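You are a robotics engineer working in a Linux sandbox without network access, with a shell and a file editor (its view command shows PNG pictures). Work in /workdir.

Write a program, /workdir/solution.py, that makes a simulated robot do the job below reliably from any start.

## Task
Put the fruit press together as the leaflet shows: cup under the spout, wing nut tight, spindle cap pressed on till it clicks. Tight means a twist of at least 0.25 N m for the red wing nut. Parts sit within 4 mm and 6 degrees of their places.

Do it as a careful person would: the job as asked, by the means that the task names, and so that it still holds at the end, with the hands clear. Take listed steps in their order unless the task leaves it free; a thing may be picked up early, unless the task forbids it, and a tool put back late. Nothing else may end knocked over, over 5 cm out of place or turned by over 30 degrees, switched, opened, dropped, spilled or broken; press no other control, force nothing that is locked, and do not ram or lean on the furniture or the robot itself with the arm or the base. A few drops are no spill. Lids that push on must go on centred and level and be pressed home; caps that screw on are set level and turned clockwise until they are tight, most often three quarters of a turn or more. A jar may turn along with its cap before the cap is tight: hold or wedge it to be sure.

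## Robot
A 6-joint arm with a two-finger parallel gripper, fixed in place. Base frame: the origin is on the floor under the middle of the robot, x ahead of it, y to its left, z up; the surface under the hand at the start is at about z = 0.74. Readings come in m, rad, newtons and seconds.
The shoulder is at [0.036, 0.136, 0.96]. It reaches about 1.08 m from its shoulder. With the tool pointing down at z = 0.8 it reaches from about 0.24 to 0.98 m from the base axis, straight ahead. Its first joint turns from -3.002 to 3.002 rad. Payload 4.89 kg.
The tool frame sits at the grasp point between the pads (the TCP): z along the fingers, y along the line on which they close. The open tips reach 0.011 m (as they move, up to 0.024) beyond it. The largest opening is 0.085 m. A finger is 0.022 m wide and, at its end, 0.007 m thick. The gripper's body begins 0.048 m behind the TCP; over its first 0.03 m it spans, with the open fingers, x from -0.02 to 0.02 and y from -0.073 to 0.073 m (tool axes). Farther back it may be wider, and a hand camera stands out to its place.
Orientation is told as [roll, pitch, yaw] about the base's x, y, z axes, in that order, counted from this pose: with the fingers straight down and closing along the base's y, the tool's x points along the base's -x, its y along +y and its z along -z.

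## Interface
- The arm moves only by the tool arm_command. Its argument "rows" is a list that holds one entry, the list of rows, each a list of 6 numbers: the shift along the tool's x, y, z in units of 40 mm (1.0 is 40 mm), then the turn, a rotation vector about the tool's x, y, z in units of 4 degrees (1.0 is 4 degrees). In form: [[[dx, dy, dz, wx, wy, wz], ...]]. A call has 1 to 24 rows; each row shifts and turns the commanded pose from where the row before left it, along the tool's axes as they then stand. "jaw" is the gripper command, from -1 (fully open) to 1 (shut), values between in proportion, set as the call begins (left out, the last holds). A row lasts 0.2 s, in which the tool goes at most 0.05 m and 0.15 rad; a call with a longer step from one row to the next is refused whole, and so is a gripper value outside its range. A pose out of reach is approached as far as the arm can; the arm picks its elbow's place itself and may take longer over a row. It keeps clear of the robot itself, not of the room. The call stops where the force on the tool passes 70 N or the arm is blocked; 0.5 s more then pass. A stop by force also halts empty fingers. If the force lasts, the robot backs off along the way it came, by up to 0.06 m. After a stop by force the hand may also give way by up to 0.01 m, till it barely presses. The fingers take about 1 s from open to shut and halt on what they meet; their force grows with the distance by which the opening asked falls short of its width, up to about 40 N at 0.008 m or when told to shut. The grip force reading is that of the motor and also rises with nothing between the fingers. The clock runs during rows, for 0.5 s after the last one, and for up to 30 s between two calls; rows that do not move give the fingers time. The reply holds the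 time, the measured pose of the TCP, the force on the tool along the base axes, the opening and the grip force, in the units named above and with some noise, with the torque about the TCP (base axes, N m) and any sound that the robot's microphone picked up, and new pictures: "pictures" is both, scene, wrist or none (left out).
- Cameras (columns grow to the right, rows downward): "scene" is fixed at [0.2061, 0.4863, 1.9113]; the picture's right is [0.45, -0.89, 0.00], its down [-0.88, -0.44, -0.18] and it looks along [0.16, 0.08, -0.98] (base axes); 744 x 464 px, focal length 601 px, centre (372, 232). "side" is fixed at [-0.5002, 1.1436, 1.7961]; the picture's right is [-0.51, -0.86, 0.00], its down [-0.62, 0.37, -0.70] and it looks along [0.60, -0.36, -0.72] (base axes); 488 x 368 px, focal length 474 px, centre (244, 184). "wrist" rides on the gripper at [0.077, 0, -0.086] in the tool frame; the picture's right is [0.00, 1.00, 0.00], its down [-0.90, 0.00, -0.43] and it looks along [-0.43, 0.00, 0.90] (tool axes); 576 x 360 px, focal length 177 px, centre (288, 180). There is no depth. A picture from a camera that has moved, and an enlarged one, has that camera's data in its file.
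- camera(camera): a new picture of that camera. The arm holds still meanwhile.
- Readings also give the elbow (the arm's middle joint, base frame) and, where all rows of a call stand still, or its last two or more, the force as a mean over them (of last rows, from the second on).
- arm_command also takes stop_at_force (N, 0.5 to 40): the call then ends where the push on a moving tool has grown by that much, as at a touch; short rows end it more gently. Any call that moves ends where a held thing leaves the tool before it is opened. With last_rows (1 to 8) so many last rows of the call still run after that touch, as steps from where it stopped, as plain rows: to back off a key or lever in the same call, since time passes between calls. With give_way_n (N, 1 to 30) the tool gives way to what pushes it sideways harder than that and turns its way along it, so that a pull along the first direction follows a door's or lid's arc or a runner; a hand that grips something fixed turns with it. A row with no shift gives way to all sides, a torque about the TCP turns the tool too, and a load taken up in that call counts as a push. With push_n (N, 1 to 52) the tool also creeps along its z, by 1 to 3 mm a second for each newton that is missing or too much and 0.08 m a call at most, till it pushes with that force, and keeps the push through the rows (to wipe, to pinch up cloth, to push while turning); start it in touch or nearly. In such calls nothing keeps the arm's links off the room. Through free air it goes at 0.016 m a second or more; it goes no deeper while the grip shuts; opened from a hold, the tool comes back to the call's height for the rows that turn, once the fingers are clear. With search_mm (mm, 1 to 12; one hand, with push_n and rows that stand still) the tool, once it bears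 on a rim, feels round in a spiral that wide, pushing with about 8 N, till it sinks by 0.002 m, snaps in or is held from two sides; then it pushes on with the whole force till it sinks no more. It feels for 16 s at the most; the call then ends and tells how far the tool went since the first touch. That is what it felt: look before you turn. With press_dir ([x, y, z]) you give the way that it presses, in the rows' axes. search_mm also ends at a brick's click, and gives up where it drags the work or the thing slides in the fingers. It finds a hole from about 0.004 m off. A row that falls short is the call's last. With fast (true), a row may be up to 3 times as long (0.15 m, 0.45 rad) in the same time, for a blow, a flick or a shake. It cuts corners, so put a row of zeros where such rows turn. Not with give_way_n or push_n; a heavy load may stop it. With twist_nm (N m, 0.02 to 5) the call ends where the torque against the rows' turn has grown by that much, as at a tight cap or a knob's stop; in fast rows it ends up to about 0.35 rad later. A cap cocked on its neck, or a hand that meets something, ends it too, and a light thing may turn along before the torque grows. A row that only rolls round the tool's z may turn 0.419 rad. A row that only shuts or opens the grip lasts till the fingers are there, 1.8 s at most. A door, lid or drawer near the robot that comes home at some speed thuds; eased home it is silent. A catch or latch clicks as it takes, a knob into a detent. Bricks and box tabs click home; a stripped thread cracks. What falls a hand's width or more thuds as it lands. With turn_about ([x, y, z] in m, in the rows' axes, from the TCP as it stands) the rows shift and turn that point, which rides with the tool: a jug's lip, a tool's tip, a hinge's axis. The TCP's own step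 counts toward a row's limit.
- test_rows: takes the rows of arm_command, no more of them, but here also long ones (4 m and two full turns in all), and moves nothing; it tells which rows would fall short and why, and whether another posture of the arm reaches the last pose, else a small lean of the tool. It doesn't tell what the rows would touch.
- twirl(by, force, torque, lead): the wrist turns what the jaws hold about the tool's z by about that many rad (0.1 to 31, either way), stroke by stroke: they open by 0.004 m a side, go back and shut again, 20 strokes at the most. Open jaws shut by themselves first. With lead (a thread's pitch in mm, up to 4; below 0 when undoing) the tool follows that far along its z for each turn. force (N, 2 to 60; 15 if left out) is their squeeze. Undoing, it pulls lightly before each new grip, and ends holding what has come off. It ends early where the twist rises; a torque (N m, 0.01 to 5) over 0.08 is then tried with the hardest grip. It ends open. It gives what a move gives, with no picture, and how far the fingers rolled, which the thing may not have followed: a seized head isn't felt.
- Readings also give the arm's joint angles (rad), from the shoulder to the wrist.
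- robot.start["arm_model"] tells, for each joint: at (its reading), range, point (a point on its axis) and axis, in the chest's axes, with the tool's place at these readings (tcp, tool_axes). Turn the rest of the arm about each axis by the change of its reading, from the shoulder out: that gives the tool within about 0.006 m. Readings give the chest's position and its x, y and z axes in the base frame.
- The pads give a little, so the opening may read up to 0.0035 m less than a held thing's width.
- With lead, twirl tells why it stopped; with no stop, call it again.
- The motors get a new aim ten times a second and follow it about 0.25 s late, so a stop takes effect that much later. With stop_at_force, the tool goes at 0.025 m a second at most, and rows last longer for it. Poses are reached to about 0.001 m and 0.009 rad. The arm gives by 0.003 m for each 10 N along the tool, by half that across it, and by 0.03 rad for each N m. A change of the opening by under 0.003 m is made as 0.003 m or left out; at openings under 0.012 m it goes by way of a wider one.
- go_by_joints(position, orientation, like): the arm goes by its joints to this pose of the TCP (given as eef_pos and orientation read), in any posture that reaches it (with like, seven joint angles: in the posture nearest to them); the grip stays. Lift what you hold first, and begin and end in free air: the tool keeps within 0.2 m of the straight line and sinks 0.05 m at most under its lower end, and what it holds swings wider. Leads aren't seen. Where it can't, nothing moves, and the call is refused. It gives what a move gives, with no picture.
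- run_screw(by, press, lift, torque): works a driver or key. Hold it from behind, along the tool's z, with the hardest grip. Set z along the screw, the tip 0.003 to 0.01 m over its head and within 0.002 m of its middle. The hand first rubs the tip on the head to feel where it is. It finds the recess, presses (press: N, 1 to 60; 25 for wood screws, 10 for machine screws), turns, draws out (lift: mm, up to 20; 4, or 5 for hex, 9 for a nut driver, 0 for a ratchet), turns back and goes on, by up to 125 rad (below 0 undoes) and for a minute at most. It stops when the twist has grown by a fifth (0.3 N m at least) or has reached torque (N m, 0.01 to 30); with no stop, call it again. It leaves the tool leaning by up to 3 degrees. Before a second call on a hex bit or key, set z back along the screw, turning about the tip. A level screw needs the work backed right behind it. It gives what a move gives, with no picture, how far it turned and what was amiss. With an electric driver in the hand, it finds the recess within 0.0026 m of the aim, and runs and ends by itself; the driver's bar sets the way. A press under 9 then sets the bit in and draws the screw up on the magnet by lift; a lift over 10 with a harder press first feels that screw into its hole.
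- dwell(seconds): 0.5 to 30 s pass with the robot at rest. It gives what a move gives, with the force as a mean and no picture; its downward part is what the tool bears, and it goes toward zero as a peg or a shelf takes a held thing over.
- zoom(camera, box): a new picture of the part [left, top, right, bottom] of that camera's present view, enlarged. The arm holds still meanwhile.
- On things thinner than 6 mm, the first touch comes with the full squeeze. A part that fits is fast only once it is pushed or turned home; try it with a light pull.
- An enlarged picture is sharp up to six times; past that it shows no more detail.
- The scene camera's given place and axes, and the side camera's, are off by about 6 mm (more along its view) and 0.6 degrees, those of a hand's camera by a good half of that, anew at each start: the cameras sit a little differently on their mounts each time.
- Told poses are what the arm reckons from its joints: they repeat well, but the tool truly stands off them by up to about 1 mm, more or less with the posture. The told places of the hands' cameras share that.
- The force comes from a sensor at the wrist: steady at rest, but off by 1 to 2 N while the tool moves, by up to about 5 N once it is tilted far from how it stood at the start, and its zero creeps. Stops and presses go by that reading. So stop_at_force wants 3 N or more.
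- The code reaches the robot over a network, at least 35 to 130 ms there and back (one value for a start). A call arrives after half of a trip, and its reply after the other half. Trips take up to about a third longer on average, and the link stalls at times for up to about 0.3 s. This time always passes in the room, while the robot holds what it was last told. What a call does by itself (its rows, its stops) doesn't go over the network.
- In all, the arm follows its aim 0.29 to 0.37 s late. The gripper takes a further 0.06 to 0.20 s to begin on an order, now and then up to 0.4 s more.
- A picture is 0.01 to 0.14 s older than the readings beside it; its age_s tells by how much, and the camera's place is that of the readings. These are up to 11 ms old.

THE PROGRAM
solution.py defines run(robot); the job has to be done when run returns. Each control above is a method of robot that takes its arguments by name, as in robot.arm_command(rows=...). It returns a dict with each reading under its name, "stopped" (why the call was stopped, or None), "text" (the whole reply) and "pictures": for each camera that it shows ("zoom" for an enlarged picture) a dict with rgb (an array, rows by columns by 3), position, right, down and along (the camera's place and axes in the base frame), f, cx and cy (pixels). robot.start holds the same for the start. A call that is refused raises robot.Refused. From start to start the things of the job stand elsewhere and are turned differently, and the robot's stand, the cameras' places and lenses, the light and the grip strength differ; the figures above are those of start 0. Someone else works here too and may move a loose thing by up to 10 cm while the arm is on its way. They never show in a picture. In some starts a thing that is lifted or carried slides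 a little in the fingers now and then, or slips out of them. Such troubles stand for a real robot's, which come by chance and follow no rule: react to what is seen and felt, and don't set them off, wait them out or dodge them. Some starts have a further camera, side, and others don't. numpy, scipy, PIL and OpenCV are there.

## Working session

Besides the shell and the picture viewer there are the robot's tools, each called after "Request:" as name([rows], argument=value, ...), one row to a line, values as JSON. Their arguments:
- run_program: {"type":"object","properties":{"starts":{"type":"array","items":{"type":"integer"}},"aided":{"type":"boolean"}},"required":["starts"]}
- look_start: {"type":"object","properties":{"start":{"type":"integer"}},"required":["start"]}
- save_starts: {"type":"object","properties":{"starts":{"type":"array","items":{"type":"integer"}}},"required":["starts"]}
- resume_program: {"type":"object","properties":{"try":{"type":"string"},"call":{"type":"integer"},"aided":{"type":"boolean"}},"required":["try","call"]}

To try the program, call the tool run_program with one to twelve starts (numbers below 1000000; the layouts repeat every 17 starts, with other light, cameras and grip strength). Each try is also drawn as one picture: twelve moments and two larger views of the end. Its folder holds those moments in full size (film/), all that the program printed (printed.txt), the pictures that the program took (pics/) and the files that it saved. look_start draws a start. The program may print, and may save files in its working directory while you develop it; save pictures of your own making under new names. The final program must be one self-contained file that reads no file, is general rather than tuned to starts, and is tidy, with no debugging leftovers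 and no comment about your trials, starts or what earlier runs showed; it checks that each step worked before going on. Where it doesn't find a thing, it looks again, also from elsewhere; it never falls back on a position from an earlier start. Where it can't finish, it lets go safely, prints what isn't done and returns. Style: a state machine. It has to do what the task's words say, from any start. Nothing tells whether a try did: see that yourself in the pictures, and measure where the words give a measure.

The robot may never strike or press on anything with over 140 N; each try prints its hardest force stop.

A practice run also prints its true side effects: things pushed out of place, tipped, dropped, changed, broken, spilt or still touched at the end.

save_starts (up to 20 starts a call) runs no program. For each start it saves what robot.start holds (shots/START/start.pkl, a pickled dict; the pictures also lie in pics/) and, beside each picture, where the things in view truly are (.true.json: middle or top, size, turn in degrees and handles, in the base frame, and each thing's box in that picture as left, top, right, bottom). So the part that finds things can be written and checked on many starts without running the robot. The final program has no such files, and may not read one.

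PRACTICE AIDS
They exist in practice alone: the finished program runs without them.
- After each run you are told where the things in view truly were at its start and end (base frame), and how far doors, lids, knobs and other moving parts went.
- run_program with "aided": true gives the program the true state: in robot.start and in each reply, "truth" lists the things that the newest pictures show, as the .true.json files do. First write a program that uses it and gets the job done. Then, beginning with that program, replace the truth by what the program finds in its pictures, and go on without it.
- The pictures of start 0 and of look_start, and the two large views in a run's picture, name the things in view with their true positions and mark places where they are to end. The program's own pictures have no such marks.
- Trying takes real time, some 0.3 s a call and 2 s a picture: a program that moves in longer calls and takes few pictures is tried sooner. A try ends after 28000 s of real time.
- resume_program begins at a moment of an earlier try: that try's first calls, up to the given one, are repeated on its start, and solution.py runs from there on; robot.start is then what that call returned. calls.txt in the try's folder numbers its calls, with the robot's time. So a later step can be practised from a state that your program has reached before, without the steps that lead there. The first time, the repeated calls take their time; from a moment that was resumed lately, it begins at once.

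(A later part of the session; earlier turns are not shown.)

```bash
cd /workdir && cat src/70_job.py
```

```text
# ---------------------------------------------------------------- the job

# A step of the leaflet: the part, the part that it is set on, its place on that one, how high above that place it
# waits to be lined up, how far short of it it may come to rest, by how much it is nudged where it catches, how far
# beside its place it is aimed, the slant of its way down, and the force with which it is lowered. A step without a
# base sets a part on the table.
Step = namedtuple('Step', 'name kind base place hover short nudge aim slant force', defaults=(15, 0.9, 0 * X, 0 * X, 5))

STEPS = [Step('cup', CUP, STAND, flat(124, 0, 16), 93, 4, 1.5, aim=1.2 * X),
         Step('pan', PAN, STAND, flat(0, 0, 80), 142, 5),
         Step('cage', CAGE, PAN, flat(0, 0, 4), 34, 5, 1.2),
         *[Step(f'stave {i + 1}', STAVE, CAGE, flat(0, 0, 0, i * np.pi / 5) @ flat(STAVE_CIRCLE, 0, 0, np.pi / 2), 76, 7, 2)
           for i in range(10)],
         *[Step(f'board {i + 1}', BOARD, PAN, flat(0, 0, 4, i * np.pi), 132, -1.5, aim=(0.6, 0, 4), slant=-0.03 * X)
           for i in range(2)],
         *[Step(f'block {i + 1}', BLOCK, PAN, flat(0, y, 40), 100, 3.5, 1.2) for i, y in enumerate((20, -20))],
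         Step('plate', PLATE, STAND, flat(0, 0, 158), 63, 6),
         Step('wing nut', NUT, STAND, flat(0, 0, 180), 41, 16),
         Step('cap', CAP, NUT, flat(0, 0, 22), 19, 4.5, force=8)]

ROUND_SPINDLE = PAN, BOARD, BLOCK, PLATE, NUT, CAP
INVENTORY = {STAND: 1, RACK: 1, LEAFLET: 1, PAN: 1, CAGE: 1, CUP: 1, PLATE: 1, NUT: 1, BOARD: 2, BLOCK: 2, CAP: 1}
OVER_ALL = TABLE + SPINDLE_TOP + 18
EASY_REACH = 815.0
LEG = 38.0
STROKE_END = 2.7
TIGHT = 0.42


class GiveUp(Exception):
    """The job can't be finished."""


def reach_of(point):
    return np.linalg.norm((point - SHOULDER)[:2])


def threaded(part):
    """Whether the part is the nut, and on the spindle."""
    return part.kind is NUT and part.carrier is not None


def play_of(part):
    return THREADED if threaded(part) else SEATED if part.carrier else ON_TABLE


def nudges(step):
    """Small shifts and turns of a part that catches, the smallest first."""
    ways = [(1, 0, 0), (-1, 0, 0), (0, 1, 0), (0, -1, 0)] + ([(0, 0, 0.02), (0, 0, -0.02)] if step.kind is PAN else [])
    return [flat(size * x, size * y, 0, size * yaw) for size in (step.nudge, 2 * step.nudge) for x, y, yaw in ways]


class Job:
    """A state machine: each state is a method that returns the next state, or None at the end."""

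    def __init__(self, robot):
        self.robot, self.arm, self.world = robot, Arm(robot), World()
        self.cameras = Cameras(robot, self.arm)
        self.fitted, self.tries, self.calibrated = {}, Counter(), False
        self.step = self.part = self.hold = self.goal = self.load = self.lost_at = None
        scene = camera_pose(robot.start['pictures']['scene'])
        aim = scene[:3, 3] + scene[:3, 2] * (TABLE - scene[2, 3]) / scene[2, 2]
        self.bearing = np.arctan2(aim[1], aim[0])

    def run(self):
        state = self.survey
        while state:
            try:
                state = state()
            except (Interrupted, self.robot.Refused):
                state = self.recover
            except GiveUp as reason:
                print(f'Giving up: {reason}.')
                state = self.abandon

    def count(self, what, most):
        self.tries[what] += 1
        if self.tries[what] > most:
            raise GiveUp(f'{what} too often')

    def seat(self, step=None):
        step = step or self.step
        return self.world.first(step.base).place @ step.place if step.base else step.place

    def goals(self, step):
        """The places, all alike, at which a step aims its part."""
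        turns = step.kind.turns or 12
        return [self.seat(step) @ pose(step.aim, 2 * np.pi * i / turns * Z) for i in range(turns)]

    def home(self):
        """The place at which the part is to end."""
        return self.seat() @ pose(turn=yaw_of(self.goal) * Z)

    def at_home(self):
        offset = inverse(self.home()) @ self.part.place
        if threaded(self.part):
            return np.linalg.norm(offset[:3, 3]) < 3.5 and tilt_of(offset) < 0.07
        return np.linalg.norm(offset[:3, 3]) < (5.5 if self.part.kind is STAVE else 3.5) and np.linalg.norm(turn_of(offset)) < 0.09

    def target(self, above, aside=np.eye(4)):
        """The tool pose that puts the held part so high above its goal."""
        return shifted(self.seat() @ self.goal @ aside @ pose(above * self.step.slant) @ inverse(self.load.place), above * Z)

    def height(self):
        """How high the held part is above its goal."""
        return self.arm.measured[2, 3] - self.target(0)[2, 3]

    def clicked(self):
        return any(word in self.arm.sounds for word in ('snap', 'click'))

    def over(self, place, height=0.0):
        """The pose from which the hand looks at the part at that place: clear above it, and at least so high."""
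        tool = place @ self.hold.tool
        lowest = hand_at(tool, self.hold.pinch.width).corners[:, 2].min()
        lift = max(self.part.at(place).corners[:, 2].max() + 25, height) - lowest
        return drawn_in(tool @ pose(lift / tool[2, 2] * Z))

    def look(self, things, margin, camera='wrist'):
        view = self.cameras.look(camera, about(things, margin))
        view.screens += [self.load.at(self.arm.tool @ self.load.place)] if self.load else []
        return view

    def lower(self, aside):
        """Lowers the part till it bears on something, in legs, between which a picture sets the hand's drift right."""
        while True:
            level = self.height() - LEG
            last = level < 12
            if not self.arm.move(self.target(-12 if last else level, aside), speed=9, stop_at_force=self.step.force) or last:
                print('   short %.1f' % self.height(), fmt(aside))
                return self.height()
            self.cameras.look('wrist')

    def let_go(self, place):
        """Opens the fingers as far as there is room, notes the part at that place and rises clear of it."""
        arm, world, part, pinch = self.arm, self.world, self.part, self.hold.pinch
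        openings = np.linspace(pinch.opening, pinch.width + LET_GO, 4)
        arm.open_to(next((opening for opening in openings if room(arm.tool, opening, world.things) > 3), openings[-1]))
        part.place, part.carrier, self.load = place, self.step.base and world.first(self.step.base), None
        world.things.append(part)
        arm.rise(max(self.over(place)[2, 3] - arm.tool[2, 3], 0), speed=50)

    def park(self, side):
        """Takes the arm out of the fixed cameras' way."""
        spot = SHOULDER + 500 * heading(self.bearing + 0.9 * side)
        self.arm.travel(vantage(spot, TABLE + 330, 0, self.world.things), self.world.things, self.load)

    def sights(self):
        """One set of views of the table after the other, each view with its area, and the kinds to seek in them."""
        cameras, things = self.cameras, self.world.things
        centres = [760 * heading(self.bearing + side) + TABLE * Z for side in (-0.42, 0, 0.42)]
        parts = [kind for kind in INVENTORY if kind is not LEAFLET]
        for side, camera in itertools.product((-1, 1), ('scene', 'side')):
            if camera in cameras.whole:
                self.park(side)
                whole = cameras.look(camera)
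                yield [(whole, (centres[1], 650))], [STAND, RACK]
                yield [(whole, (1070 * heading(self.bearing), 330))], [LEAFLET]
                yield [(cameras.look(camera, [centre + 370 * heading(a) for a in range(6)]), (centre, 340))
                       for centre in centres], parts
        for roll, centre in itertools.product((0, 2.5), centres):
            self.arm.travel(vantage(centre, TABLE + 400, roll, things), things)
            yield [(cameras.look('wrist'), (centre, 340))], parts

    def seek(self, thing):
        """Looks from other places for a thing that wasn't where it was thought to be. Tells if it is found."""
        world = self.world
        for roll in -1.5, 1.5:
            self.arm.travel(vantage(thing.middle, TABLE + 400, roll, world.things), world.things, self.load)
            if world.locate(thing, self.look([thing], 200), 12, 1.5 * MOVED):
                return True
        self.park(-1)
        return world.locate(thing, self.look([thing], 200, 'scene'), 12, 1.5 * MOVED)

    def adopt(self, step, part):
        """Takes up a step with that part, if some hold suits both ends of the part's way."""
        others = self.world.without(part)
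        if threaded(part):
            plan = best_hold(part, [self.seat(step) @ flat(0, 0, 0, yaw_of(inverse(self.seat(step)) @ part.place))], 25, others, [0])
        else:
            plan = best_hold(part, self.goals(step), step.hover, others)
        if plan:
            self.step, self.part, (self.hold, goal) = step, part, plan
            self.goal = inverse(self.seat()) @ goal
        return bool(plan)

    def adopt_detour(self, part, step=None, avoid=()):
        """Takes up setting a part down at the nearest clear place, one from which it can be fitted if a step is named."""
        others = self.world.without(part)
        spots = [SHOULDER + r * heading(self.bearing + a) for r in range(520, 840, 40) for a in np.arange(-0.9, 0.9, 0.06)]
        spots.sort(key=lambda spot: np.linalg.norm((spot - part.middle)[:2]))
        yaws = yaw_of(part.place) + np.array([0, 1, -1, 2, -2, 3, -3, 4])[:8 if part.kind.turns else 1] * np.pi / 4
        for place in itertools.islice(self.world.clearings(part, spots, yaws, 35, avoid), 40):
            if ((not step or best_hold(part.at(place), self.goals(step), step.hover, others))
                    and self.adopt(Step('detour', part.kind, None, place, 20), part)):
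                return True
        return False

    def adopt_nearer_stand(self):
        """Takes up drawing the stand within easy reach, or first setting aside what lies in its way."""
        world, stand = self.world, self.world.first(STAND)
        inward = np.arctan2(*(SHOULDER - stand.place[:3, 3])[1::-1])
        distance = max(44, reach_of(stand.place[:3, 3]) - EASY_REACH)
        moves = [distance * heading(inward + a) for a in (0, 0.3, -0.3, 0.6, -0.6)]
        for place in world.clearings(stand, [stand.middle + move for move in moves], [yaw_of(stand.place)], 10):
            if self.adopt(Step('stand nearer', STAND, None, place, 25), stand):
                return True
        for there in (stand.at(shifted(stand.place, move)) for move in moves):
            blockers = [thing for thing in world.without(stand) if thing.apart(there, 11) <= 10]
            if all(t.kind.pinches for t in blockers) and any(self.adopt_detour(t, avoid=[there]) for t in blockers):
                return True
        return False

    # The states.

    def survey(self):
        """Finds the things that aren't known."""
        def missing():
            return [kind for kind, count in INVENTORY.items() if len(world.all_of(kind)) < count]

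        world = self.world
        self.count('searched the table', 4)
        for sights, kinds in self.sights():
            for kind in missing():
                if kind in kinds:
                    world.spot(kind, sights, INVENTORY[kind])
            if not missing():
                break
        if not world.all_of(STAND):
            raise GiveUp('the stand is nowhere to be seen')
        return self.choose if self.calibrated else self.calibrate

    def calibrate(self):
        """Looks at the stand from four sides to learn how the wrist camera truly sits on the hand."""
        world, cameras, stand = self.world, self.cameras, self.world.first(STAND)
        surveyed, views = stand.place, []
        self.arm.open_to(FULL_OPENING)
        for roll, height in itertools.cycle(((-2.3, 360), (-0.8, 270), (0.8, 360), (2.3, 270))):
            self.count('looked at the stand', 14)
            self.arm.travel(vantage(stand.middle, TABLE + height, roll, world.things), world.things)
            before, view = stand.place, self.look([stand], 50)
            world.locate(stand, view, 15, MOVED)
            views = views + [view] if gap(before, stand.place)[0] < 20 else [view]
            if len(views) == 4:
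                break
        fit([stand], views, world.things, ON_TABLE, (8, 6, 4))
        cameras.corrections['wrist'] = fit([stand], views, world.things, ON_TABLE, (6, 5, 4, 3, 2, 1.5, 1, 0.8), CAMERA_PLAY)
        if min(likeness(view, stand, world.things) for view in views) < LIKELY:
            cameras.corrections['wrist'] = np.eye(4)
            return self.calibrate
        offset = (stand.place - surveyed)[:3, 3]
        if np.linalg.norm(offset) < 25:
            cameras.corrections['scene'] = pose(offset @ camera_pose(cameras.whole['scene'])[:3, :3])
            for thing in world.without(stand):
                thing.place = shifted(thing.place, offset)
        self.calibrated = True
        return self.choose

    def choose(self):
        """Takes up the leaflet's next step, or first what it takes to make that step possible."""
        world, stand = self.world, self.world.first(STAND)
        pending = [step for step in STEPS if step.name not in self.fitted]
        if not pending:
            return self.finish
        if not self.fitted and reach_of(stand.place[:3, 3]) > EASY_REACH and self.tries['went for the part'] < 5:
            if self.adopt_nearer_stand():
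                return self.approach

        step = max((step for step in pending if step.kind is pending[0].kind), key=lambda s: reach_of(self.seat(s)[:3, 3]))
        free = [thing for thing in world.all_of(step.kind) if thing not in self.fitted.values()]
        free.sort(key=lambda thing: (thing is not self.part, reach_of(thing.middle)))
        if not free:
            return self.survey
        if any(self.adopt(step, part) for part in free) or any(self.adopt_detour(part, step) for part in free):
            return self.approach
        raise GiveUp(f'the {step.kind.name} lies where the hand can\'t take it')

    def approach(self):
        """From above all things, makes sure of the part and of what stands round it."""
        world, part = self.world, self.part
        self.count('went for the part', 10)
        self.arm.open_to(self.hold.pinch.opening)
        self.arm.travel(self.over(part.place, OVER_ALL), world.things)
        expected, base = part.place, part.bottom
        view = self.look([base], 110)
        if not (part.carrier and world.locate(base, view, 8) or world.locate(base, view, 12, MOVED)):
            if not self.seek(base):
                world.refute(base)
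            return self.choose if world.all_of(STAND) else self.survey
        world.watch(view, base)
        distance, angle = gap(expected, part.place)
        cramped = awkwardness(part.place @ self.hold.tool, self.hold.pinch.opening, 25, world.without(part)) == np.inf
        return self.choose if distance > 25 or angle > 0.15 or cramped else self.aim

    def aim(self):
        """From close by, measures the part's place."""
        part, expected = self.part, self.part.place
        self.arm.move(self.over(expected))
        if not self.world.locate(part, self.look([part], 25), 4, play=play_of(part)):
            return self.retrieve if part.carrier else self.approach
        return self.grasp if gap(expected, part.place)[1] < 0.15 else self.choose

    def grasp(self):
        arm, part, pinch = self.arm, self.part, self.hold.pinch
        tool, over = part.place @ self.hold.tool, self.over(part.place)
        way = [between(tool, over, left / gap(over, tool)[0]) for left in (22, 6, 4.5, 3, 1.5, 0)]
        arm.move(way[0], speed=80)
        arm.follow(way[1:], stop_at_force=4)
        if gap(arm.tool, tool)[0] > 3.5 or not arm.pinch(pinch.width, part.kind.squeeze):
            arm.open_to(pinch.opening)
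            arm.move(over, speed=80)
            return self.approach
        self.world.take(part)
        self.load = part.at(inverse(arm.tool) @ part.place)
        if threaded(part):
            return self.screw
        arm.rise(25, speed=40)
        return self.align if part.kind is STAND else self.carry

    def carry(self):
        """Takes the part to above its goal, and makes sure of what stands there before it goes lower."""
        arm, world, step = self.arm, self.world, self.step
        self.count('carried the part', 10)
        stand, expected = world.first(STAND), self.seat()
        above = self.target(max(step.hover, OVER_ALL - expected[2, 3] - 10))
        if step.base and step.kind in ROUND_SPINDLE:
            above = lifted_clear(sighting_pose(above, carry(stand.place, SPINDLE_TOP * Z)), arm.opening, world.things, self.load)
        arm.travel(above, world.things, self.load)
        if not step.base:
            clearing = self.part.at(expected)
            world.watch(self.look([clearing], 130), clearing)
        else:
            view = self.look([stand], 110)
            if not (world.locate(stand, view, 4) or world.locate(stand, view, 4, MOVED) or self.seek(stand)):
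                raise GiveUp('the stand is nowhere to be seen')
            if gap(expected, self.seat())[0] > 20:
                return self.carry
            if step.kind in ROUND_SPINDLE:
                world.centre(self.look([stand], 0))
        if gap(arm.tool, self.target(step.hover))[0] > 4:
            arm.travel(self.target(step.hover), world.things, self.load)
        return self.align

    def align(self):
        """Sees the part in the hand and its seat in one picture, and lines the two up."""
        arm, world, step = self.arm, self.world, self.step
        self.count('lined the part up', 20)
        view = self.look([self.load.at(arm.tool @ self.load.place), self.part.at(self.seat())], 40)
        mark, held = in_hand(view, view.screens.pop(), arm.tool, arm.opening)
        if mark > LIKELY:
            self.load.place = inverse(arm.tool) @ held.place
        view.screens.append(held)
        if step.base and step.kind not in ROUND_SPINDLE:
            world.locate(world.first(step.base), view, 0, play=SEATED)
        distance, angle = gap(arm.tool, self.target(step.hover))
        arm.move(self.target(step.hover), speed=50, spin=0.3)
        return self.align if step.base and (distance > 4 or angle > 0.05) else self.insert

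    def insert(self):
        """Lowers the part. Where it catches short of its seat, nudges it, and goes on from each nudge that helps."""
        arm, step = self.arm, self.step
        arm.sounds, aside, untried = '', np.eye(4), nudges(step)
        shorts = [self.lower(aside)]
        while shorts[-1] > step.short and untried:
            trial = aside @ untried.pop(0)
            arm.follow([shifted(arm.tool, 5 * Z), self.target(shorts[-1] + 5, trial)], speed=15)
            shorts.append(self.lower(trial))
            if shorts[-1] < min(shorts[:-1]) - 5:
                aside, untried, shorts = trial, nudges(step), shorts[-1:]
        if shorts[-1] > step.short and (np.ptp(shorts) > 2 or shorts[-1] > step.short + 6):
            arm.rise(step.hover + 20 - shorts[-1], speed=40)
            return self.carry
        return self.regrip if step.kind is NUT and step.base else self.release

    def screw(self):
        """Turns the nut clockwise as far as the wrist goes, following it down. If it jams on its way, undoes it."""
        arm, roll = self.arm, posture(self.arm.tool).roll
        self.count('turned the nut', 30)
        free = arm.twist(STROKE_END - roll, 0.8, push_n=5, twist_nm=0.15)
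        print('   short %.1f' % self.height(), posture(arm.tool).roll)
        if not free and self.height() > 3.5:
            arm.twist(max(-2, -STROKE_END - posture(arm.tool).roll), 0.8)
        elif not free and posture(arm.tool).roll < STROKE_END - 1:
            return self.tighten
        return self.regrip

    def regrip(self):
        """Lets go of the nut on the spindle and turns the wrist back above its wings."""
        self.let_go(self.arm.tool @ self.load.place)
        if not self.adopt(self.step, self.part):
            return self.choose
        self.arm.travel(self.over(self.part.place), self.world.things)
        return self.aim

    def tighten(self):
        """Turns on slowly till the twist is firm. The pads may slip round the hub till they bear on the wings."""
        for _ in range(2):
            if not self.arm.twist(0.58, 0.125, twist_nm=max(TIGHT - self.arm.torque[2], 0.05)):
                self.let_go(self.arm.tool @ self.load.place)
                return self.check
        return self.regrip

    def press(self):
        """With the shut fingertips, presses on the cap harder and harder till it clicks."""
        arm, cap = self.arm, self.part
        self.count('pressed the cap', 3)
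        top = frame(cap.place[:3, 3] + (np.ptp(cap.corners[:, 2]) + fingertip(0)) * Z, unit(arm.tool[:3, 1] * (1, 1, 0)), -Z)
        arm.move(shifted(top, 25 * Z), speed=80)
        if not self.world.locate(cap, self.look([cap], 25), 3, play=SEATED):
            return self.retrieve
        arm.open_to(0)
        arm.move(shifted(top, -5 * Z), speed=12, stop_at_force=3.5)
        for force in 15, 25, 35, 45, 52:
            if not self.clicked():
                arm.push(force)
        arm.rise(25, speed=40)
        arm.open_to(self.hold.pinch.opening)
        return self.check if self.clicked() else self.press

    def release(self):
        self.let_go(self.home())
        return self.press if self.step.kind is CAP and self.step.base else self.check

    def check(self):
        """Sees if the part sits at its place."""
        world, step, part = self.world, self.step, self.part
        if not step.base:
            return self.choose if world.locate(part, self.look([part], 60), 8, 40) else self.retrieve
        mark, seen = let_down(self.look([part], 25), part, world.without(part), play_of(part), 14 * (part.kind is not STAVE))
        part.place = seen.place
        print('   check %.2f' % mark, fmt(inverse(self.home()) @ part.place))
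        return self.tick_off if mark > 0.7 * LIKELY and self.at_home() else self.retrieve

    def tick_off(self):
        """Notes the step as done. A stave's slot tells its place better than a picture does."""
        if self.part.kind is STAVE:
            self.part.place = self.home()
        self.fitted[self.step.name] = self.part
        self.tries.clear()
        return self.choose

    def retrieve(self):
        """Finds a part that has gone astray: at or above its last place, or lying on the table near where it fell."""
        arm, world, part = self.arm, self.world, self.part
        self.count('lost the part', 8)
        fell = part.at(part.place if self.lost_at is None else self.lost_at)
        others, self.lost_at = world.without(part), None
        world.things[:] = others + [part]
        for roll in 0, 2, -2:
            arm.travel(vantage(fell.middle, max(OVER_ALL, fell.middle[2] + 140), roll, world.things), world.things)
            view = self.look([part, fell], 130)
            last = let_down(view, part, others, play_of(part), self.step.hover if part.carrier else 3)
            lying = [seen for rest in part.kind.rests for seen in detect(view, part.at(rest), others, (fell.middle, 170))]
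            mark, seen = likeliest([last] + [s for s in lying if all(s.thing.apart(other, 1) > -3 for other in others)])
            if mark > 1.3 * LIKELY:
                part.place, part.carrier = seen.place, part.carrier if seen is last.thing else None
                offset = (part.place - self.home())[:3, 3]
                if not (self.step.base and part.carrier) or part.kind is NUT or np.linalg.norm(offset[:2]) > 15:
                    return self.choose
                if self.at_home():
                    return self.press if part.kind is CAP else self.tick_off
                pinch = carry(inverse(self.home()) @ part.place, self.hold.pinch.tip) - self.hold.pinch.tip
                part.place = shifted(self.home(), pinch[2] * Z)
                arm.open_to(self.hold.pinch.opening)
                arm.travel(self.over(part.place), others)
                return self.grasp
        world.take(part)
        return self.survey

    def recover(self):
        """After a knock or the loss of a part, gets clear and takes stock."""
        arm = self.arm
        self.count('was interrupted', 8)
        if self.load and not arm.holding:
            if np.linalg.norm((arm.tool - self.target(0))[:2, 3]) < 8:
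                return self.release
            self.lost_at, self.load = arm.tool @ self.load.place, None
        if self.load and threaded(self.part):
            return self.regrip
        arm.rise(max(TABLE + 300 - arm.tool[2, 3], 0), speed=80)
        if self.lost_at is not None:
            return self.retrieve
        return self.carry if self.load else self.choose if self.calibrated else self.survey

    def abandon(self):
        """Sets down what is in the hand where it came from, unless it is on the thread, and lets go."""
        arm = self.arm
        if self.load and arm.holding:
            with contextlib.suppress(Interrupted, self.robot.Refused):
                if not threaded(self.part):
                    origin = self.part.place @ inverse(self.load.place)
                    arm.rise(max(TABLE + 300 - arm.tool[2, 3], 0), speed=60)
                    arm.travel(shifted(origin, 30 * Z), self.world.things, self.load)
                    arm.move(shifted(origin, -10 * Z), speed=9, stop_at_force=5)
                self.let_go(arm.tool @ self.load.place)
        return self.finish

    def finish(self):
        """Takes the hand clear of the press and tells what isn't done."""
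        with contextlib.suppress(Interrupted, self.robot.Refused):
            self.park(-1)
        undone = [step.name for step in STEPS if step.name not in self.fitted]
        print(f'Not fitted: {", ".join(undone)}.' if undone else 'The press is put together.')


def run(robot):
    Job(robot).run()
```

```bash
cd /workdir && cat dev/hooks.py dev/x_mid.py dev/x_short.py dev/build.sh dev/ed.py dev/truth.py dev/sm.py dev/mm.py dev/resume.py; ls dev; ls; ls tries 2>/dev/null | head -80
```

```text
# ---- dev hooks
import pickle, time, os, sys, traceback, base64
np.set_printoptions(precision=2, suppress=True, linewidth=200)
DEV = dict(calls=0, n=0, job=None, views=[])
KNOWN = ('time_s', 'eef_pos', 'orientation', 'force', 'mean force', 'wrist_torque', 'grip_width', 'finger_force', 'joint angles', 'elbow', "joints allow a turn about the tool's z of", 'chest position', 'chest axes', 'truth', '')
_log = []
_print = print
def print(*a, **k):
    line = ' '.join(str(x) for x in a); _log.append(line)
    if not line.startswith(' ') and not line.split(' #')[0].split(' ')[-1].isupper(): _print(line)
def fmt(T): return '[%.1f %.1f %.1f | %.1f %.1f %.1f]' % (*T[:3, 3], *np.degrees(turn_of(T)))
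def _wrap_robot(robot):
    class R:
        start = robot.start; Refused = robot.Refused
        def __getattr__(s, n):
            f = getattr(robot, n)
            def g(**k):
                r = f(**k); DEV['calls'] += 1
                if 'truth' in r and r['truth']: DEV['truth'] = r['truth']
                if n in ('zoom', 'camera'): DEV['piccall'] = DEV['calls']
                else:
                    extra = {a: b for a, b in k.items() if a != 'rows'}
                    snd = [l for l in r['text'].split('\n') if l.split(':')[0] not in KNOWN]
                    snd = [l.replace('the force on the tool changed by as much as was asked', 'touch').replace("; the commanded pose now lies on the row's line, as far along as the tool got", '') for l in snd]
                    if r['stopped'] or snd or (extra and 'fast' not in extra) or DEV.get('verbose'):
                        print('   #%d t%.1f' % (DEV['calls'], r['time_s']), *('%s=%.2f' % x for x in extra.items() if x[0] != 'fast'), 'z%.1f' % (r['eef_pos'][2] * 1e3 - 740), 'F', r['force'], 'M', r['wrist_torque'], 'w%.1f/%.0fN' % (r['grip_width'] * 1e3, r['finger_force']), *snd, 'STOP' if r['stopped'] else '')
                return r
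            return g
    return R()
_look = Cameras.look
def look(self, name, points=None):
    v = _look(self, name, points); v.truth = DEV.get('truth'); v.call = DEV['calls']; v.n = DEV['n']; DEV['n'] += 1; v.tool, v.opening = self.arm.tool, self.arm.opening; DEV['views'].append(v); return v
Cameras.look = look
def _overlay(v, things, name):
    DEV['shots'][v.call] = dict(name=name, n=v.n, place=v.place, grey=v.grey, tool=v.tool, opening=v.opening, things=[(t.kind.name, t.place) for t in things], held=[(t.kind.name, t.place) for t in v.screens if t.kind], truth=v.truth)
_likeness = likeness
def likeness(view, thing, others):
    m = _likeness(view, thing, others); DEV.setdefault('marks', []).append((thing.kind.name if thing.kind else '?', m)); return m
_centre = World.centre
def centre(self, view):
    st = self.first(STAND); p0 = st.place; _centre(self, view); end = Thing(SPINDLE_END, st.place)
    print('   centre %.2f' % Outline(view, end, self.riders(st)).support(), fmt(inverse(p0) @ st.place))
World.centre = centre
def dump(job, state):
    T = job.world.things + ([job.part] if job.part is not None and job.part not in job.world.things else [])
    ix = lambda t: None if t is None else T.index(t)
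    return dict(state=state, things=[(t.kind.name, t.place, ix(t.carrier), t in job.world.things) for t in T], fitted={k: ix(v) for k, v in job.fitted.items()},
                part=ix(job.part), step=job.step and job.step.name, hold=job.hold and (job.hold.tool, tuple(job.hold.pinch), job.hold.pitch), goal=job.goal,
                load=job.load and job.load.place, pinched=job.arm.pinched_to, stepdef=job.step and (job.step.name, job.step.kind.name, job.step.place, job.step.hover), corr=job.cameras.corrections, greys=job.cameras.greys, tool=job.arm.tool, bearing=job.bearing,
                whole={k: {a: (b if a != 'rgb' else b.shape) for a, b in p.items()} for k, p in job.cameras.whole.items()},
                extra={k: v for k, v in vars(job).items() if k in ('calibrated', 'tries', 'turned', 'strokes')}, footprints=job.world.footprints)
def restore(job, d):
    K = {k.name: k for k in globals().values() if isinstance(k, Kind)}
    T = [Thing(K[n].shape, p, K[n]) for n, p, c, _ in d['things']]
    for t, (_, _, c, _) in zip(T, d['things']): t.carrier = None if c is None else T[c]
    job.world.things = [t for t, x in zip(T, d['things']) if x[3]]; job.fitted = {k: T[v] for k, v in d['fitted'].items()}
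    job.part = None if d['part'] is None else T[d['part']]; job.step = next((s for s in STEPS if s.name == d['step']), d.get('stepdef') and Step(d['stepdef'][0], K[d['stepdef'][1]], None, d['stepdef'][2], d['stepdef'][3])); job.arm.pinched_to = d.get('pinched')
    job.hold = d['hold'] and Hold(d['hold'][0], Pinch(*d['hold'][1]), d['hold'][2]); job.goal = d['goal']
    job.load = None if d['load'] is None else job.part.at(d['load'])
    job.cameras.corrections, job.cameras.greys, job.arm.tool, job.bearing = d['corr'], d['greys'], d['tool'], d['bearing']
    job.cameras.whole = {k: {**p, 'rgb': np.zeros(p['rgb'], np.uint8)} for k, p in d['whole'].items()}
    vars(job).update(d['extra']); job.world.footprints = d['footprints']
def truth_things(things):
    out = []
    for t in things:
        c = np.array(t['centre']) * 1e3; y = np.radians(t['yaw']); n = t['name']; z = t['foot_top_z'][0] * 1e3
        if n == 'press stand': y -= np.pi / 2; out.append((STAND, flat(*(c - 42 * heading(y))[:2], z, y), t))
        elif 'cup' in n: out.append((CUP, flat(*c[:2], z, y), t))
        elif 'pan' in n: y -= np.pi / 2; out.append((PAN, flat(*(c - 18.5 * heading(y))[:2], z, y), t))
        elif 'cage' in n: out.append((CAGE, flat(*c[:2], z, y + np.pi / 10), t))
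        elif n == 'stave': out.append((STAVE, flat(*c[:2], z, y), t))
        elif 'board' in n: y += np.pi / 2; out.append((BOARD, flat(*(c - 28 * heading(y))[:2], z, y), t))
        elif 'block' in n: out.append((BLOCK, flat(*c[:2], z, y + np.pi / 2), t))
    return out
def _versus(job):
    s = ''; T = truth_things(DEV['truth']); L = job.world.all_of(STAND)[:1] + (job.world.all_of(CAGE)[:1] if 'cage' in job.fitted else []) + (job.world.all_of(PAN)[:1] if 'pan' in job.fitted and job.step.kind is BOARD else [])
    if job.part is not None: L.append(job.part.at(job.arm.tool @ job.load.place) if job.load else job.part)
    for t in L:
        c = [(np.linalg.norm(P[:3, 3] - t.place[:3, 3]), P, d) for k, P, d in T if k is t.kind]
        if c and min(c, key=lambda x: x[0])[0] < 30:
            _, P, d = min(c, key=lambda x: x[0])
            s += ' T%s(%.1f %.1f %.1f %.0f t%s)' % (t.kind.name, *(t.place - P)[:3, 3], np.degrees(wrap(yaw_of(t.place) - yaw_of(P), 2 * np.pi / (t.kind.turns or 1000))), d['tilt'])
    return s
def _traced(job, name):
    f = getattr(Job, name)
    def g():
        DEV['states'][DEV['calls']] = DEV['states'].get(DEV['calls']) or dump(job, name)
        DEV['views'].clear(); DEV['marks'] = []; t0 = time.process_time(); c0 = DEV['calls']
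        before = {t: t.place for t in job.world.things}; load = job.load and job.load.place
        try: return f(job)
        finally:
            best = {}
            for k, m in DEV['marks']: best.setdefault(k, []).append(round(m, 2))
            s = '%s %s #%d-%d cpu%.1f' % (job.step.name if job.step else '', name.upper(), c0, DEV['calls'], time.process_time() - t0)
            s += ''.join(' %s:%s' % (k, ','.join('%.2f' % x for x in sorted(v)[::-1][:4])) for k, v in best.items())
            for t in job.world.things:
                if t in before and (t.carrier is None or t is job.part or t.kind is CAGE) and name != 'calibrate':
                    if gap(before[t], t.place)[0] > .02 and not (t.carrier and np.allclose(inverse(before[t.carrier]) @ before[t], inverse(t.carrier.place) @ t.place, atol=1e-3)):
                        s += ' d%s%s' % (t.kind.name, fmt(inverse(before[t]) @ t.place))
            if name == 'choose' and job.hold: s += ' pitch %.0f tip %s roll %.1f/%.1f' % (np.degrees(job.hold.pitch), job.hold.pinch.tip, posture(job.part.place @ job.hold.tool).roll, posture(job.arm.tool).roll)
            if job.load and load is not None and not np.allclose(load, job.load.place): s += ' slide' + fmt(job.load.place @ inverse(load))
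            if name == 'calibrate': s += ' cam' + fmt(job.cameras.corrections['wrist']) + ' stand' + fmt(job.world.all_of(STAND)[0].place)
            if name == 'survey': s += '\n' + '; '.join('%s %.0f %.0f %.0f' % (t.kind.name, *t.place[:2, 3], np.degrees(yaw_of(t.place))) for t in job.world.things if t.kind is not STAVE)
            if DEV.get('truth') and DEV['views']: s += _versus(job)
            if name != 'tick_off': print(s, flush=True)
            for v in DEV['views']: _overlay(v, job.world.things, '%s %s' % (job.step.name if job.step else '', name))
            if DEV.get('stop') and DEV['stop'](job, name): raise SystemExit
    return g
def run(robot):
    DEV['states'] = {}; DEV['shots'] = {}
    r = _wrap_robot(robot)
    if DEV.get('resume'):
        d = pickle.loads(base64.b64decode(DEV['resume'])); DEV['calls'] = d['calls']
        r.start = {**robot.start, 'pictures': {k: {**p, 'rgb': np.zeros(p['rgb'], np.uint8)} for k, p in d['whole'].items()}}
        if 'eef_pos' not in r.start: r.start = {**r.dwell(seconds=0.5), 'pictures': r.start['pictures']}
    job = Job(r)
    for name in STATES: setattr(job, name, _traced(job, name))
    try:
        if DEV.get('resume'):
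            restore(job, d); job.survey = getattr(job, DEV.get('state') or d['state'])
        job.run()
    except SystemExit: pass
    except Exception: print('!' + traceback.format_exc()[-700:])
    finally: open('log.txt', 'w').write('\n'.join(_log) + '\n'); import resource; _print('fitted', len(job.fitted), 'rss', resource.getrusage(resource.RUSAGE_SELF).ru_maxrss // 1024); pickle.dump(DEV['states'], open('states.pkl', 'wb')); pickle.dump(DEV['shots'], open('views.pkl', 'wb'))
STATES = [n for n in 'abandon survey calibrate choose approach aim grasp carry align insert release check tick_off finish search screw regrip tighten press retrieve recover'.split() if hasattr(Job, n)]
STEPS[:] = [s for s in STEPS if s.kind not in (CUP, STAVE)]
STEPS[:] = [s for s in STEPS if s.kind not in (CUP, STAVE, CAGE)]
#!/bin/bash
# usage: dev/build.sh [extra dev files...]  -> solution.py (and dev/lib.py without the extras)
cd /workdir
python3 - "$@" <<'P'
import sys,glob
parts=[open(f).read().strip('\n') for f in sorted(glob.glob('src/*.py'))]
lib='\n\n\n'.join(parts)+'\n'
open('dev/lib.py','w').write(lib)
open('solution.py','w').write(lib+''.join('\n\n'+open(f).read() for f in sys.argv[1:]))
P
python3 -m py_compile solution.py
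def sub(f,a,b,n=1):
    f='/workdir/'+f; s=open(f).read(); assert s.count(a)>=1,(f,a); open(f,'w').write(s.replace(a,b) if n==0 else s.replace(a,b,n))
def method(f,name,new,indent='    '):
    """replace a def (to the next def/class/comment at the same or lower indent)"""
    import re
    f='/workdir/'+f; s=open(f).read(); a=s.index('\n'+indent+'def '+name+'(')+1
    m=re.search(r'\n\n+(?=%s(def |@|# )|class |def |# |[A-Z_]+ = )'%indent if indent else r'\n\n+(?=\S)',s[a:]); b=a+m.start() if m else len(s.rstrip('\n'))
    open(f,'w').write(s[:a]+new.strip('\n')+s[b:] if new.strip() else s[:a].rstrip('\n')+s[b:])
G,M,R,V,P,A,W,J=['src/%s.py'%n for n in '10_geometry 20_models 30_robot_model 40_vision 50_planning 60_arm 65_world 70_job'.split()]
import json,pickle,numpy as np,sys
sys.path.insert(0,'/workdir/dev')
from lib import *
np.set_printoptions(precision=2,suppress=True,linewidth=170)
def truth_things(things):
    out=[]
    for t in things:
        c=np.array(t['centre'])*1e3; y=np.radians(t['yaw']); n=t['name']; z=t['foot_top_z'][0]*1e3
        if n=='press stand': y-=np.pi/2; out.append((STAND,flat(*(c-42*heading(y))[:2],z,y)))
        elif 'cup' in n: out.append((CUP,flat(*c[:2],z,y)))
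        elif 'pan' in n: y-=np.pi/2; out.append((PAN,flat(*(c-18.5*heading(y))[:2],z,y)))
        elif 'cage' in n: out.append((CAGE,flat(*c[:2],z,y+np.pi/10)))
        elif n=='stave': out.append((STAVE,flat(*c[:2],z,y)))
        elif 'board' in n: y+=np.pi/2; out.append((BOARD,flat(*(c-28*heading(y))[:2],z,y)))
        elif 'block' in n: out.append((BLOCK,flat(*c[:2],z,y+np.pi/2)))
    st=[T for k,T in out if k is STAVE]
    if len(st)==10: out.append((RACK,flat(*np.mean([T[:2,3] for T in st],0),740,yaw_of(st[0]))))
    return out
def layout(n):
    return truth_things(json.load(open(f'/workdir/shots/{n%17}/pics/000_scene.true.json'))['things'])
def grid(ims,cols,out):
    h=max(i.shape[0] for i in ims); w=max(i.shape[1] for i in ims); o=[]
    for i in ims:
        c=np.zeros((h,w,3),np.uint8); c[:i.shape[0],:i.shape[1]]=i; o.append(c)
    while len(o)%cols: o.append(np.zeros((h,w,3),np.uint8))
    cv2.imwrite(out,np.vstack([np.hstack(o[k:k+cols]) for k in range(0,len(o),cols)]))
def overlay(view,things,scale=1,step=None,colour=(0,255,0)):
    im=cv2.resize(view.rgb[:,:,::-1].astype(np.uint8),None,fx=scale,fy=scale,interpolation=cv2.INTER_CUBIC)
    for t in things:
        o=Outline(view,t,things)
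        for u,v in (o.pixels()[0]+.5)*scale: im[int(v),int(u)]=colour
    return im
import glob,os
def rundir(r):
    return sorted(glob.glob(f'/workdir/runs/{r}*'),key=len)[0] if not os.path.isdir(str(r)) else r
def pic(r,call,name='*'):
    f=glob.glob(f'{rundir(r)}/pics/{call:03d}_{name}.png')[0]
    d=json.load(open(f[:-4]+'.json')); d['rgb']=cv2.imread(f)[:,:,::-1].copy(); return d
def state(r,call):
    S=pickle.load(open(rundir(r)+'/states.pkl','rb')); k=max(c for c in S if c<=call); return S[k]
def world(d):
    K={k.name:k for k in globals().values() if isinstance(k,Kind)}
    T=[Thing(K[n].shape,p,K[n]) for n,p,c,_ in d['things']]
    for t,(_,_,c,_) in zip(T,d['things']): t.carrier=None if c is None else T[c]
    return T
KINDS={k.name:k for k in list(globals().values()) if isinstance(k,Kind)}
def shot(r,call):
    """view (as the program had it), things, held"""
    d=pickle.load(open(rundir(r)+'/views.pkl','rb'))[call]
    fs=[f for f in sorted(glob.glob(rundir(r)+'/pics/*.png'),key=lambda f:int(os.path.basename(f).split('_')[0])) if not os.path.basename(f).startswith('000')]
    n=max(x['n'] for x in pickle.load(open(rundir(r)+'/views.pkl','rb')).values())+1
    f=fs[len(fs)-n+d['n']]
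    p=json.load(open(f[:-4]+'.json')); p['rgb']=cv2.imread(f)[:,:,::-1].copy()
    v=View(p,inverse(camera_pose(p))@d['place'],d['grey'],[hand_at(d['tool'],d['opening'])]); v.d=d; v.pic=p
    mk=lambda L:[Thing(KINDS[n].shape,T,KINDS[n]) for n,T in L]
    return v,mk(d['things']),mk(d['held'])
def drawn(v,things,held=(),scale=1.5,dots=True):
    im=cv2.resize(v.rgb[:,:,::-1].astype(np.uint8),None,fx=scale,fy=scale,interpolation=cv2.INTER_CUBIC); A=list(things)+list(held)
    for t in A if dots else ():
        if not v.shows(v.project(t.corners)).any(): continue
        o=Outline(v,t,A,most=200,spacing=6)
        for u,w in (o.pixels()[0]+.5)*scale-.5: im[int(w):int(w)+2,int(u):int(u)+2]=(0,255,255) if t in held else (0,255,0)
    return im
def job_at(r,call=10**6):
    """a Job with the state of that moment, without a robot"""
    import types
    d=state(r,call); j=Job.__new__(Job); j.world=World(); T=world(d)
    j.world.things=[t for t,x in zip(T,d['things']) if x[3]]; j.fitted={k:T[v] for k,v in d['fitted'].items()}
    j.part=None if d['part'] is None else T[d['part']]; j.step=next((s for s in STEPS if s.name==d['step']),None)
    j.hold=d['hold'] and Hold(d['hold'][0],Pinch(*d['hold'][1]),d['hold'][2]); j.goal=d['goal']; j.load=None if d['load'] is None else j.part.at(d['load'])
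    j.bearing=d['bearing']; j.world.footprints=d['footprints']; j.tries=Counter(); j.d=d
    return j
# compact summary of a run: per step, the shorts / check marks / unusual states
import sys,re,glob
for r in sorted(sum((glob.glob('/workdir/runs/'+a) for a in sys.argv[1:]),[])):
    try: L=open(r+'/log.txt').read().split('\n')
    except Exception: print(r,'no log'); continue
    out=[]; cur=None; pend=''; seq=''
    ab=dict(CHOOSE='',APPROACH='a',AIM='i',GRASP='g',CARRY='c',ALIGN='l',INSERT='',RELEASE='',CHECK='',SCREW='s',REGRIP='',TIGHTEN='T',PRESS='P')
    for l in L:
        m=re.match(r'(.*?) ?([A-Z]{3,}) #(\d+)-',l)
        if m:
            if m[1]!=cur:
                if cur: out.append('%s@%s %s'%(cur.replace('stave ','s'),c0,seq.replace('aigcl','')))
                cur,seq,c0=m[1],'',m[3]
            seq+=ab.get(m[2],'<%s@%s>'%(m[2].lower(),m[3]))+(pend if m[2]!='SCREW' else ''); pend=''
        elif l.startswith('   short'): pend+='%.0f,'%float(l.split()[1])
        elif l.startswith('   check'): v=[float(x) for x in re.findall(r'-?[\d.]+',l)]; pend+='(%.2f'%v[0]+(' %.0f %.0f %.0f %.0f %.0f %.0f'%tuple(v[1:]) if max(map(abs,v[1:]))>2.5 else '')+')'
        elif l.startswith("   centre"): pass
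        elif l.startswith(("Giving",'!','Trace')): pend+=' '+l[:60]
    out.append('%s@%s %s'%(cur,c0,seq+pend))
    print(r.split('/')[-1]+':',re.sub(r'(ig?s){3,}',lambda m:'s*%d'%m[0].count('s'),'; '.join(out))[:1500],'\n')
# usage: mm.py cols scale run:call[:n] ...   (n: no dots; call may be a range a-b)
from truth import *
cols,sc=int(sys.argv[1]),float(sys.argv[2]); ims=[]
for a in sys.argv[3:]:
    r,cs,*o=a.split(':'); C=sorted(pickle.load(open(rundir(r)+'/views.pkl','rb')))
    for cc in cs.split(','):
        lo,hi=(list(map(int,cc.split('-')))*2)[:2]
        for c in [c for c in C if lo<=c<=hi] or [min(c for c in C if c>=lo)]:
            v,T,H=shot(r,c); im=drawn(v,T,H,1.5*max(1,sc),not o); k=sc*576/im.shape[1]; im=cv2.resize(im,None,fx=k,fy=k,interpolation=cv2.INTER_AREA)
            cv2.putText(im,'%s %d %s'%(r.split('_')[-1],c,v.d['name']),(4,14),0,.5,(0,255,255),1); ims.append(im[:int(360*sc)])
grid(ims,cols,'/workdir/pics/m1.png')
# usage: resume.py run call [state] [extra python]  -> builds solution.py that resumes there
import sys,glob,pickle,base64,subprocess
r=sorted(glob.glob(f'/workdir/runs/{sys.argv[1]}*'),key=len)[0]; S=pickle.load(open(r+'/states.pkl','rb')); c=int(sys.argv[2])
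d=dict(S[c],calls=c)
s="DEV['resume'] = %r\n"%base64.b64encode(pickle.dumps(d))
if len(sys.argv)>3 and sys.argv[3]: s+="DEV['state'] = %r\n"%sys.argv[3]
if len(sys.argv)>4: s+=sys.argv[4]+'\n'
open('/workdir/dev/_resume.py','w').write(s)
subprocess.run(['/workdir/dev/build.sh','dev/hooks.py','dev/_resume.py']+sys.argv[5:]); print(r,c,d['state'],d['step'])
_e.py
_resume.py
_t.py
b1.py
b2.py
build.sh
c1.py
c2.py
c3.py
col.py
d1.py
d2.py
d3.py
d4.py
dA.pkl
dB.pkl
dB2.pkl
e1.py
e2.py
e3.py
ed.py
explib.py
f1.py
f2.py
fitlib.py
g1.py
h1.py
h2.py
h3.py
h4.py
h5.py
hooks.py
k1.py
k2.py
lf.py
lf2.py
lg.sh
lib.py
mm.py
models.py
ms.py
ov.py
p1.py
p2.py
pn.py
resume.py
sc.py
sm.py
st.py
survey0.py
t2.py
tri.py
truth.py
x_mid.py
x_nut.py
x_short.py
__pycache__
dev
mont.py
pics
runs
shots
solution.py
src
start0
```

View /workdir/start0/pics/000_scene.png

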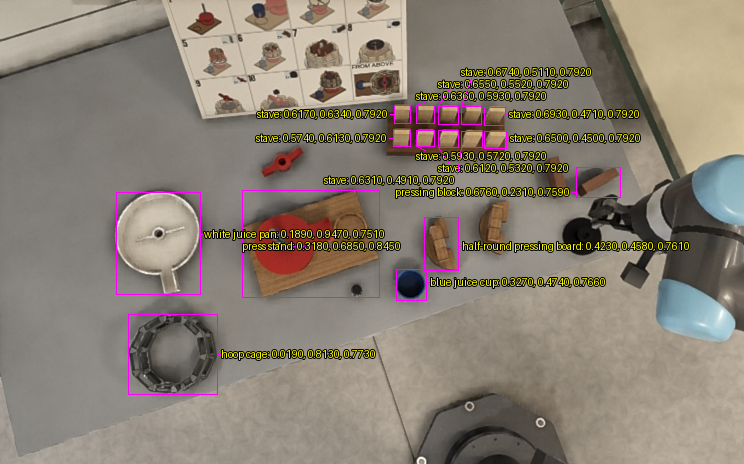

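```bash
cd /workdir && python3 dev/sm.py '018*' '017*'; ls runs
```

```text
017_start0: cup@18 -0,(0.89); pan@40 a86,0,(0.65); cage@68 1,(0.43); s3@86 2,(0.77); s4@110 1,(0.78); s2@132 1,(0.84); s5@152 1,(0.82); s1@172 0,(0.82); s6@193 2,(0.79); s10@213 1,(0.81); s7@233 1,(0.80 -3 1 -0 -0 0 -1); s9@253 0,(0.85 4 -2 4 -1 -1 -0)<retrieve@273>1,(0.80); s8@295 1,(0.80); board 1@315 -4,(0.49); board 2@339 62,62,61,62,62,62,61,62,-3,(0.64); block 1@377 1,(0.79); block 2@400 1,(0.84); plate@421 1,(0.72); wing nut@440 aigcl18,20,21,21,23,26,31,19,22,ll19,21,21,21,22,25,18,19,23,ll17,21,22,19,21,24,28,19,21,ll20,24,22,20,21,24,28,20,22,ll18,21,20,20,21,24,28,19,23,ll<abandon@562> Giving up: lined the part up too often.<finish@568> 

017_start1: cup@15 -1,(0.93); pan@37 -1,(0.57); cage@60 -1,(0.43); s3@78 -1,(0.79); s4@100 -2,(0.78); s2@124 -1,(0.82); s5@145 -0,(0.82); s1@166 -1,(0.80); s6@187 -0,(0.77); s10@210 -1,(0.82); s7@231 -0,(0.80); s9@252 -1,(0.82); s8@273 -0,(0.86); board 1@294 -5,(0.71); board 2@322 aigcl61,61,1,(0.53 -0 0 7 0 7 0)<retrieve@349><abandon@351> Giving up: the board lies where the hand can't take it.<finish@351> 

017_start6: cup@15 0,(0.79); pan@37 40,42,18,11,13,14,15,18,17,19,19,1,(0.54); cage@81 aial2,(0.35); s3@109 1,(0.73 3 -0 -0 -0 -0 -0); s4@133 1,(0.66); s2@155 0,(0.76); s5@176 4,(0.79); s1@196 0,(0.71); s6@216 0,(0.76); s10@237 1,(0.74); s7@257 2,(0.77); s9@278 1,(0.53); stave 8@298 aigcl7,(0.76 -12 -0 8 -0 4 -1)<retrieve@318><abandon@320> Giving up: the stave lies where the hand can't take it.<finish@320> 

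017_start9: cup@15 aigc<recover@25><retrieve@26>-0,(0.92); pan@50 -0,(0.72); cage@73 0,(0.51); s4@91 0,(0.74); s5@111 1,(0.85); s3@131 0,(0.84); s6@152 -0,(0.82); s2@173 -1,(0.88); s7@194 -0,(0.81); s1@214 -0,(0.86); s8@235 -0,(0.85); s10@256 0,(0.83); s9@277 0,(0.84); board 1@297 aigc<recover@307><retrieve@307><survey@314>aiaaigcl61,61,7,9,8,9,-4,(0.61)<survey@393><survey@427><survey@461><survey@495><survey@529><abandon@529> Giving up: searched the table too often.<finish@529> 

018_start40: pan@15 1,(0.63); cage@42 1,(0.42); board 1@60 aigc<recover@70><retrieve@71><survey@78>aaaaaaaaaa<abandon@149> Giving up: went for the part too often.<finish@149> 

018_start41: pan@15 6,3,(0.61); cage@44 -0,(0.37); board 1@62 aigc<recover@72><retrieve@72><survey@79>aaigc<recover@124>(0.15 4 -3 0 0 0 1)<retrieve@126><survey@133>100,100,100,100,100,100,100,100,100,c<recover@173><retrieve@174><survey@181>; detour@215 a<survey@226><survey@258><abandon@258> Giving up: searched the table too often.<finish@258> 

018_start42: @0 <survey@0><calibrate@5><calibrate@15><calibrate@25><calibrate@35><abandon@41> Giving up: looked at the stand too often.<finish@41> 

018_start43: pan@15 0,(0.69); cage@41 1,(0.44); board 1@59 7,8,8,7,7,1,0,0,1,1,-4,(0.68 3 -1 -0 -0 -0 -1); board 2@105 1,-4,(0.65 3 1 -0 -0 -0 -0); block 2@132 -2,(0.69); block 1@156 -2,(0.80); plate@179 35,-0,(0.76); wing nut@201 18,16,s*13T(0.84 2 0 2 -0 -1 -11); cap@328 aigcl-1,P(0.68)<finish@355> 

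018_start44: pan@15 0,(0.69); cage@41 2,(0.47); board 1@59 -3,(0.60); board 2@84 -4,(0.64); block 1@109 l-1,(0.80); block 2@134 -1,(0.77); plate@157 1,(0.80); wing nut@178 aigcl18,18,18,17,20,24,18,12,s*13T(0.80 -0 2 2 0 0 -66)<abandon@317> Giving up: the cap lies where the hand can't take it.<finish@317> 

018_start45: pan@25 28,14,14,13,14,14,18,19,22,1,(0.67); cage@68 1,(0.41); board 1@86 62,-4,(0.63); board 2@111 11,11,-3,(0.34); block 2@143 0,(0.81); block 1@168 -2,(0.82); plate@193 36,39,42,46,46,32,38,41,37,cl0,(0.73); wing nut@238 18,22,24,25,32,29,31,13,s*13T(0.78 1 0 2 -1 -1 -74); cap@378 aigcl-1,P<recover@409>aigcl-1,P<recover@439>aigcl-1,P<recover@469>aigcl-0,P<abandon@490> Giving up: pressed the cap too often.<finish@490> 

018_start46: pan@15 47,0,(0.65); cage@42 1,(0.49); board 1@60 -4,(0.64); board 2@85 -0,-0,0,-1,0,-3,(0.46 3 -0 -0 -0 -0 -0); block 1@120 -0,(0.70); block 2@143 1,(0.75); plate@166 0,(0.77); wing nut@187 12,s*13T(0.82 0 -0 0 0 0 -106); cap@312 aigcl0,P(0.75)<finish@341> 

018_start47: pan@15 79,76,76,73,0,(0.72); cage@47 -0,(0.47); board 1@65 7,0,-4,(0.65); detour@94 -0,; board 2@112 -5,(0.68); block 1@141 0,(0.76); block 2@164 6,6,6,5,5,5,5,5,5,(0.22 -2 1 0 -0 0 3); plate@203 4,(0.73 1 -1 2 -4 -2 0); wing nut@226 11,s*18T(0.77 0 -1 1 0 1 -51); cap@395 aigcl-1,P(0.65)<finish@422> 

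002_start7
003_start7
004_start4
005_start3
007_start0
007_start1
007_start2
007_start3
007_start4
007_start5
007_start6
007_start7
007_start8
008_start13
009_start13
010_start13
011_start1
011_start10
011_start11
011_start4
012_start12
012_start14
012_start4
013_start12
013_start14
013_start4
014_start4
015_start4
016_start0
016_start1
016_start14
016_start15
016_start16
016_start2
016_start3
016_start5
016_start6
016_start7
016_start8
016_start9
017_start0
017_start1
017_start6
017_start9
018_start40
018_start41
018_start42
018_start43
018_start44
018_start45
018_start46
018_start47
```

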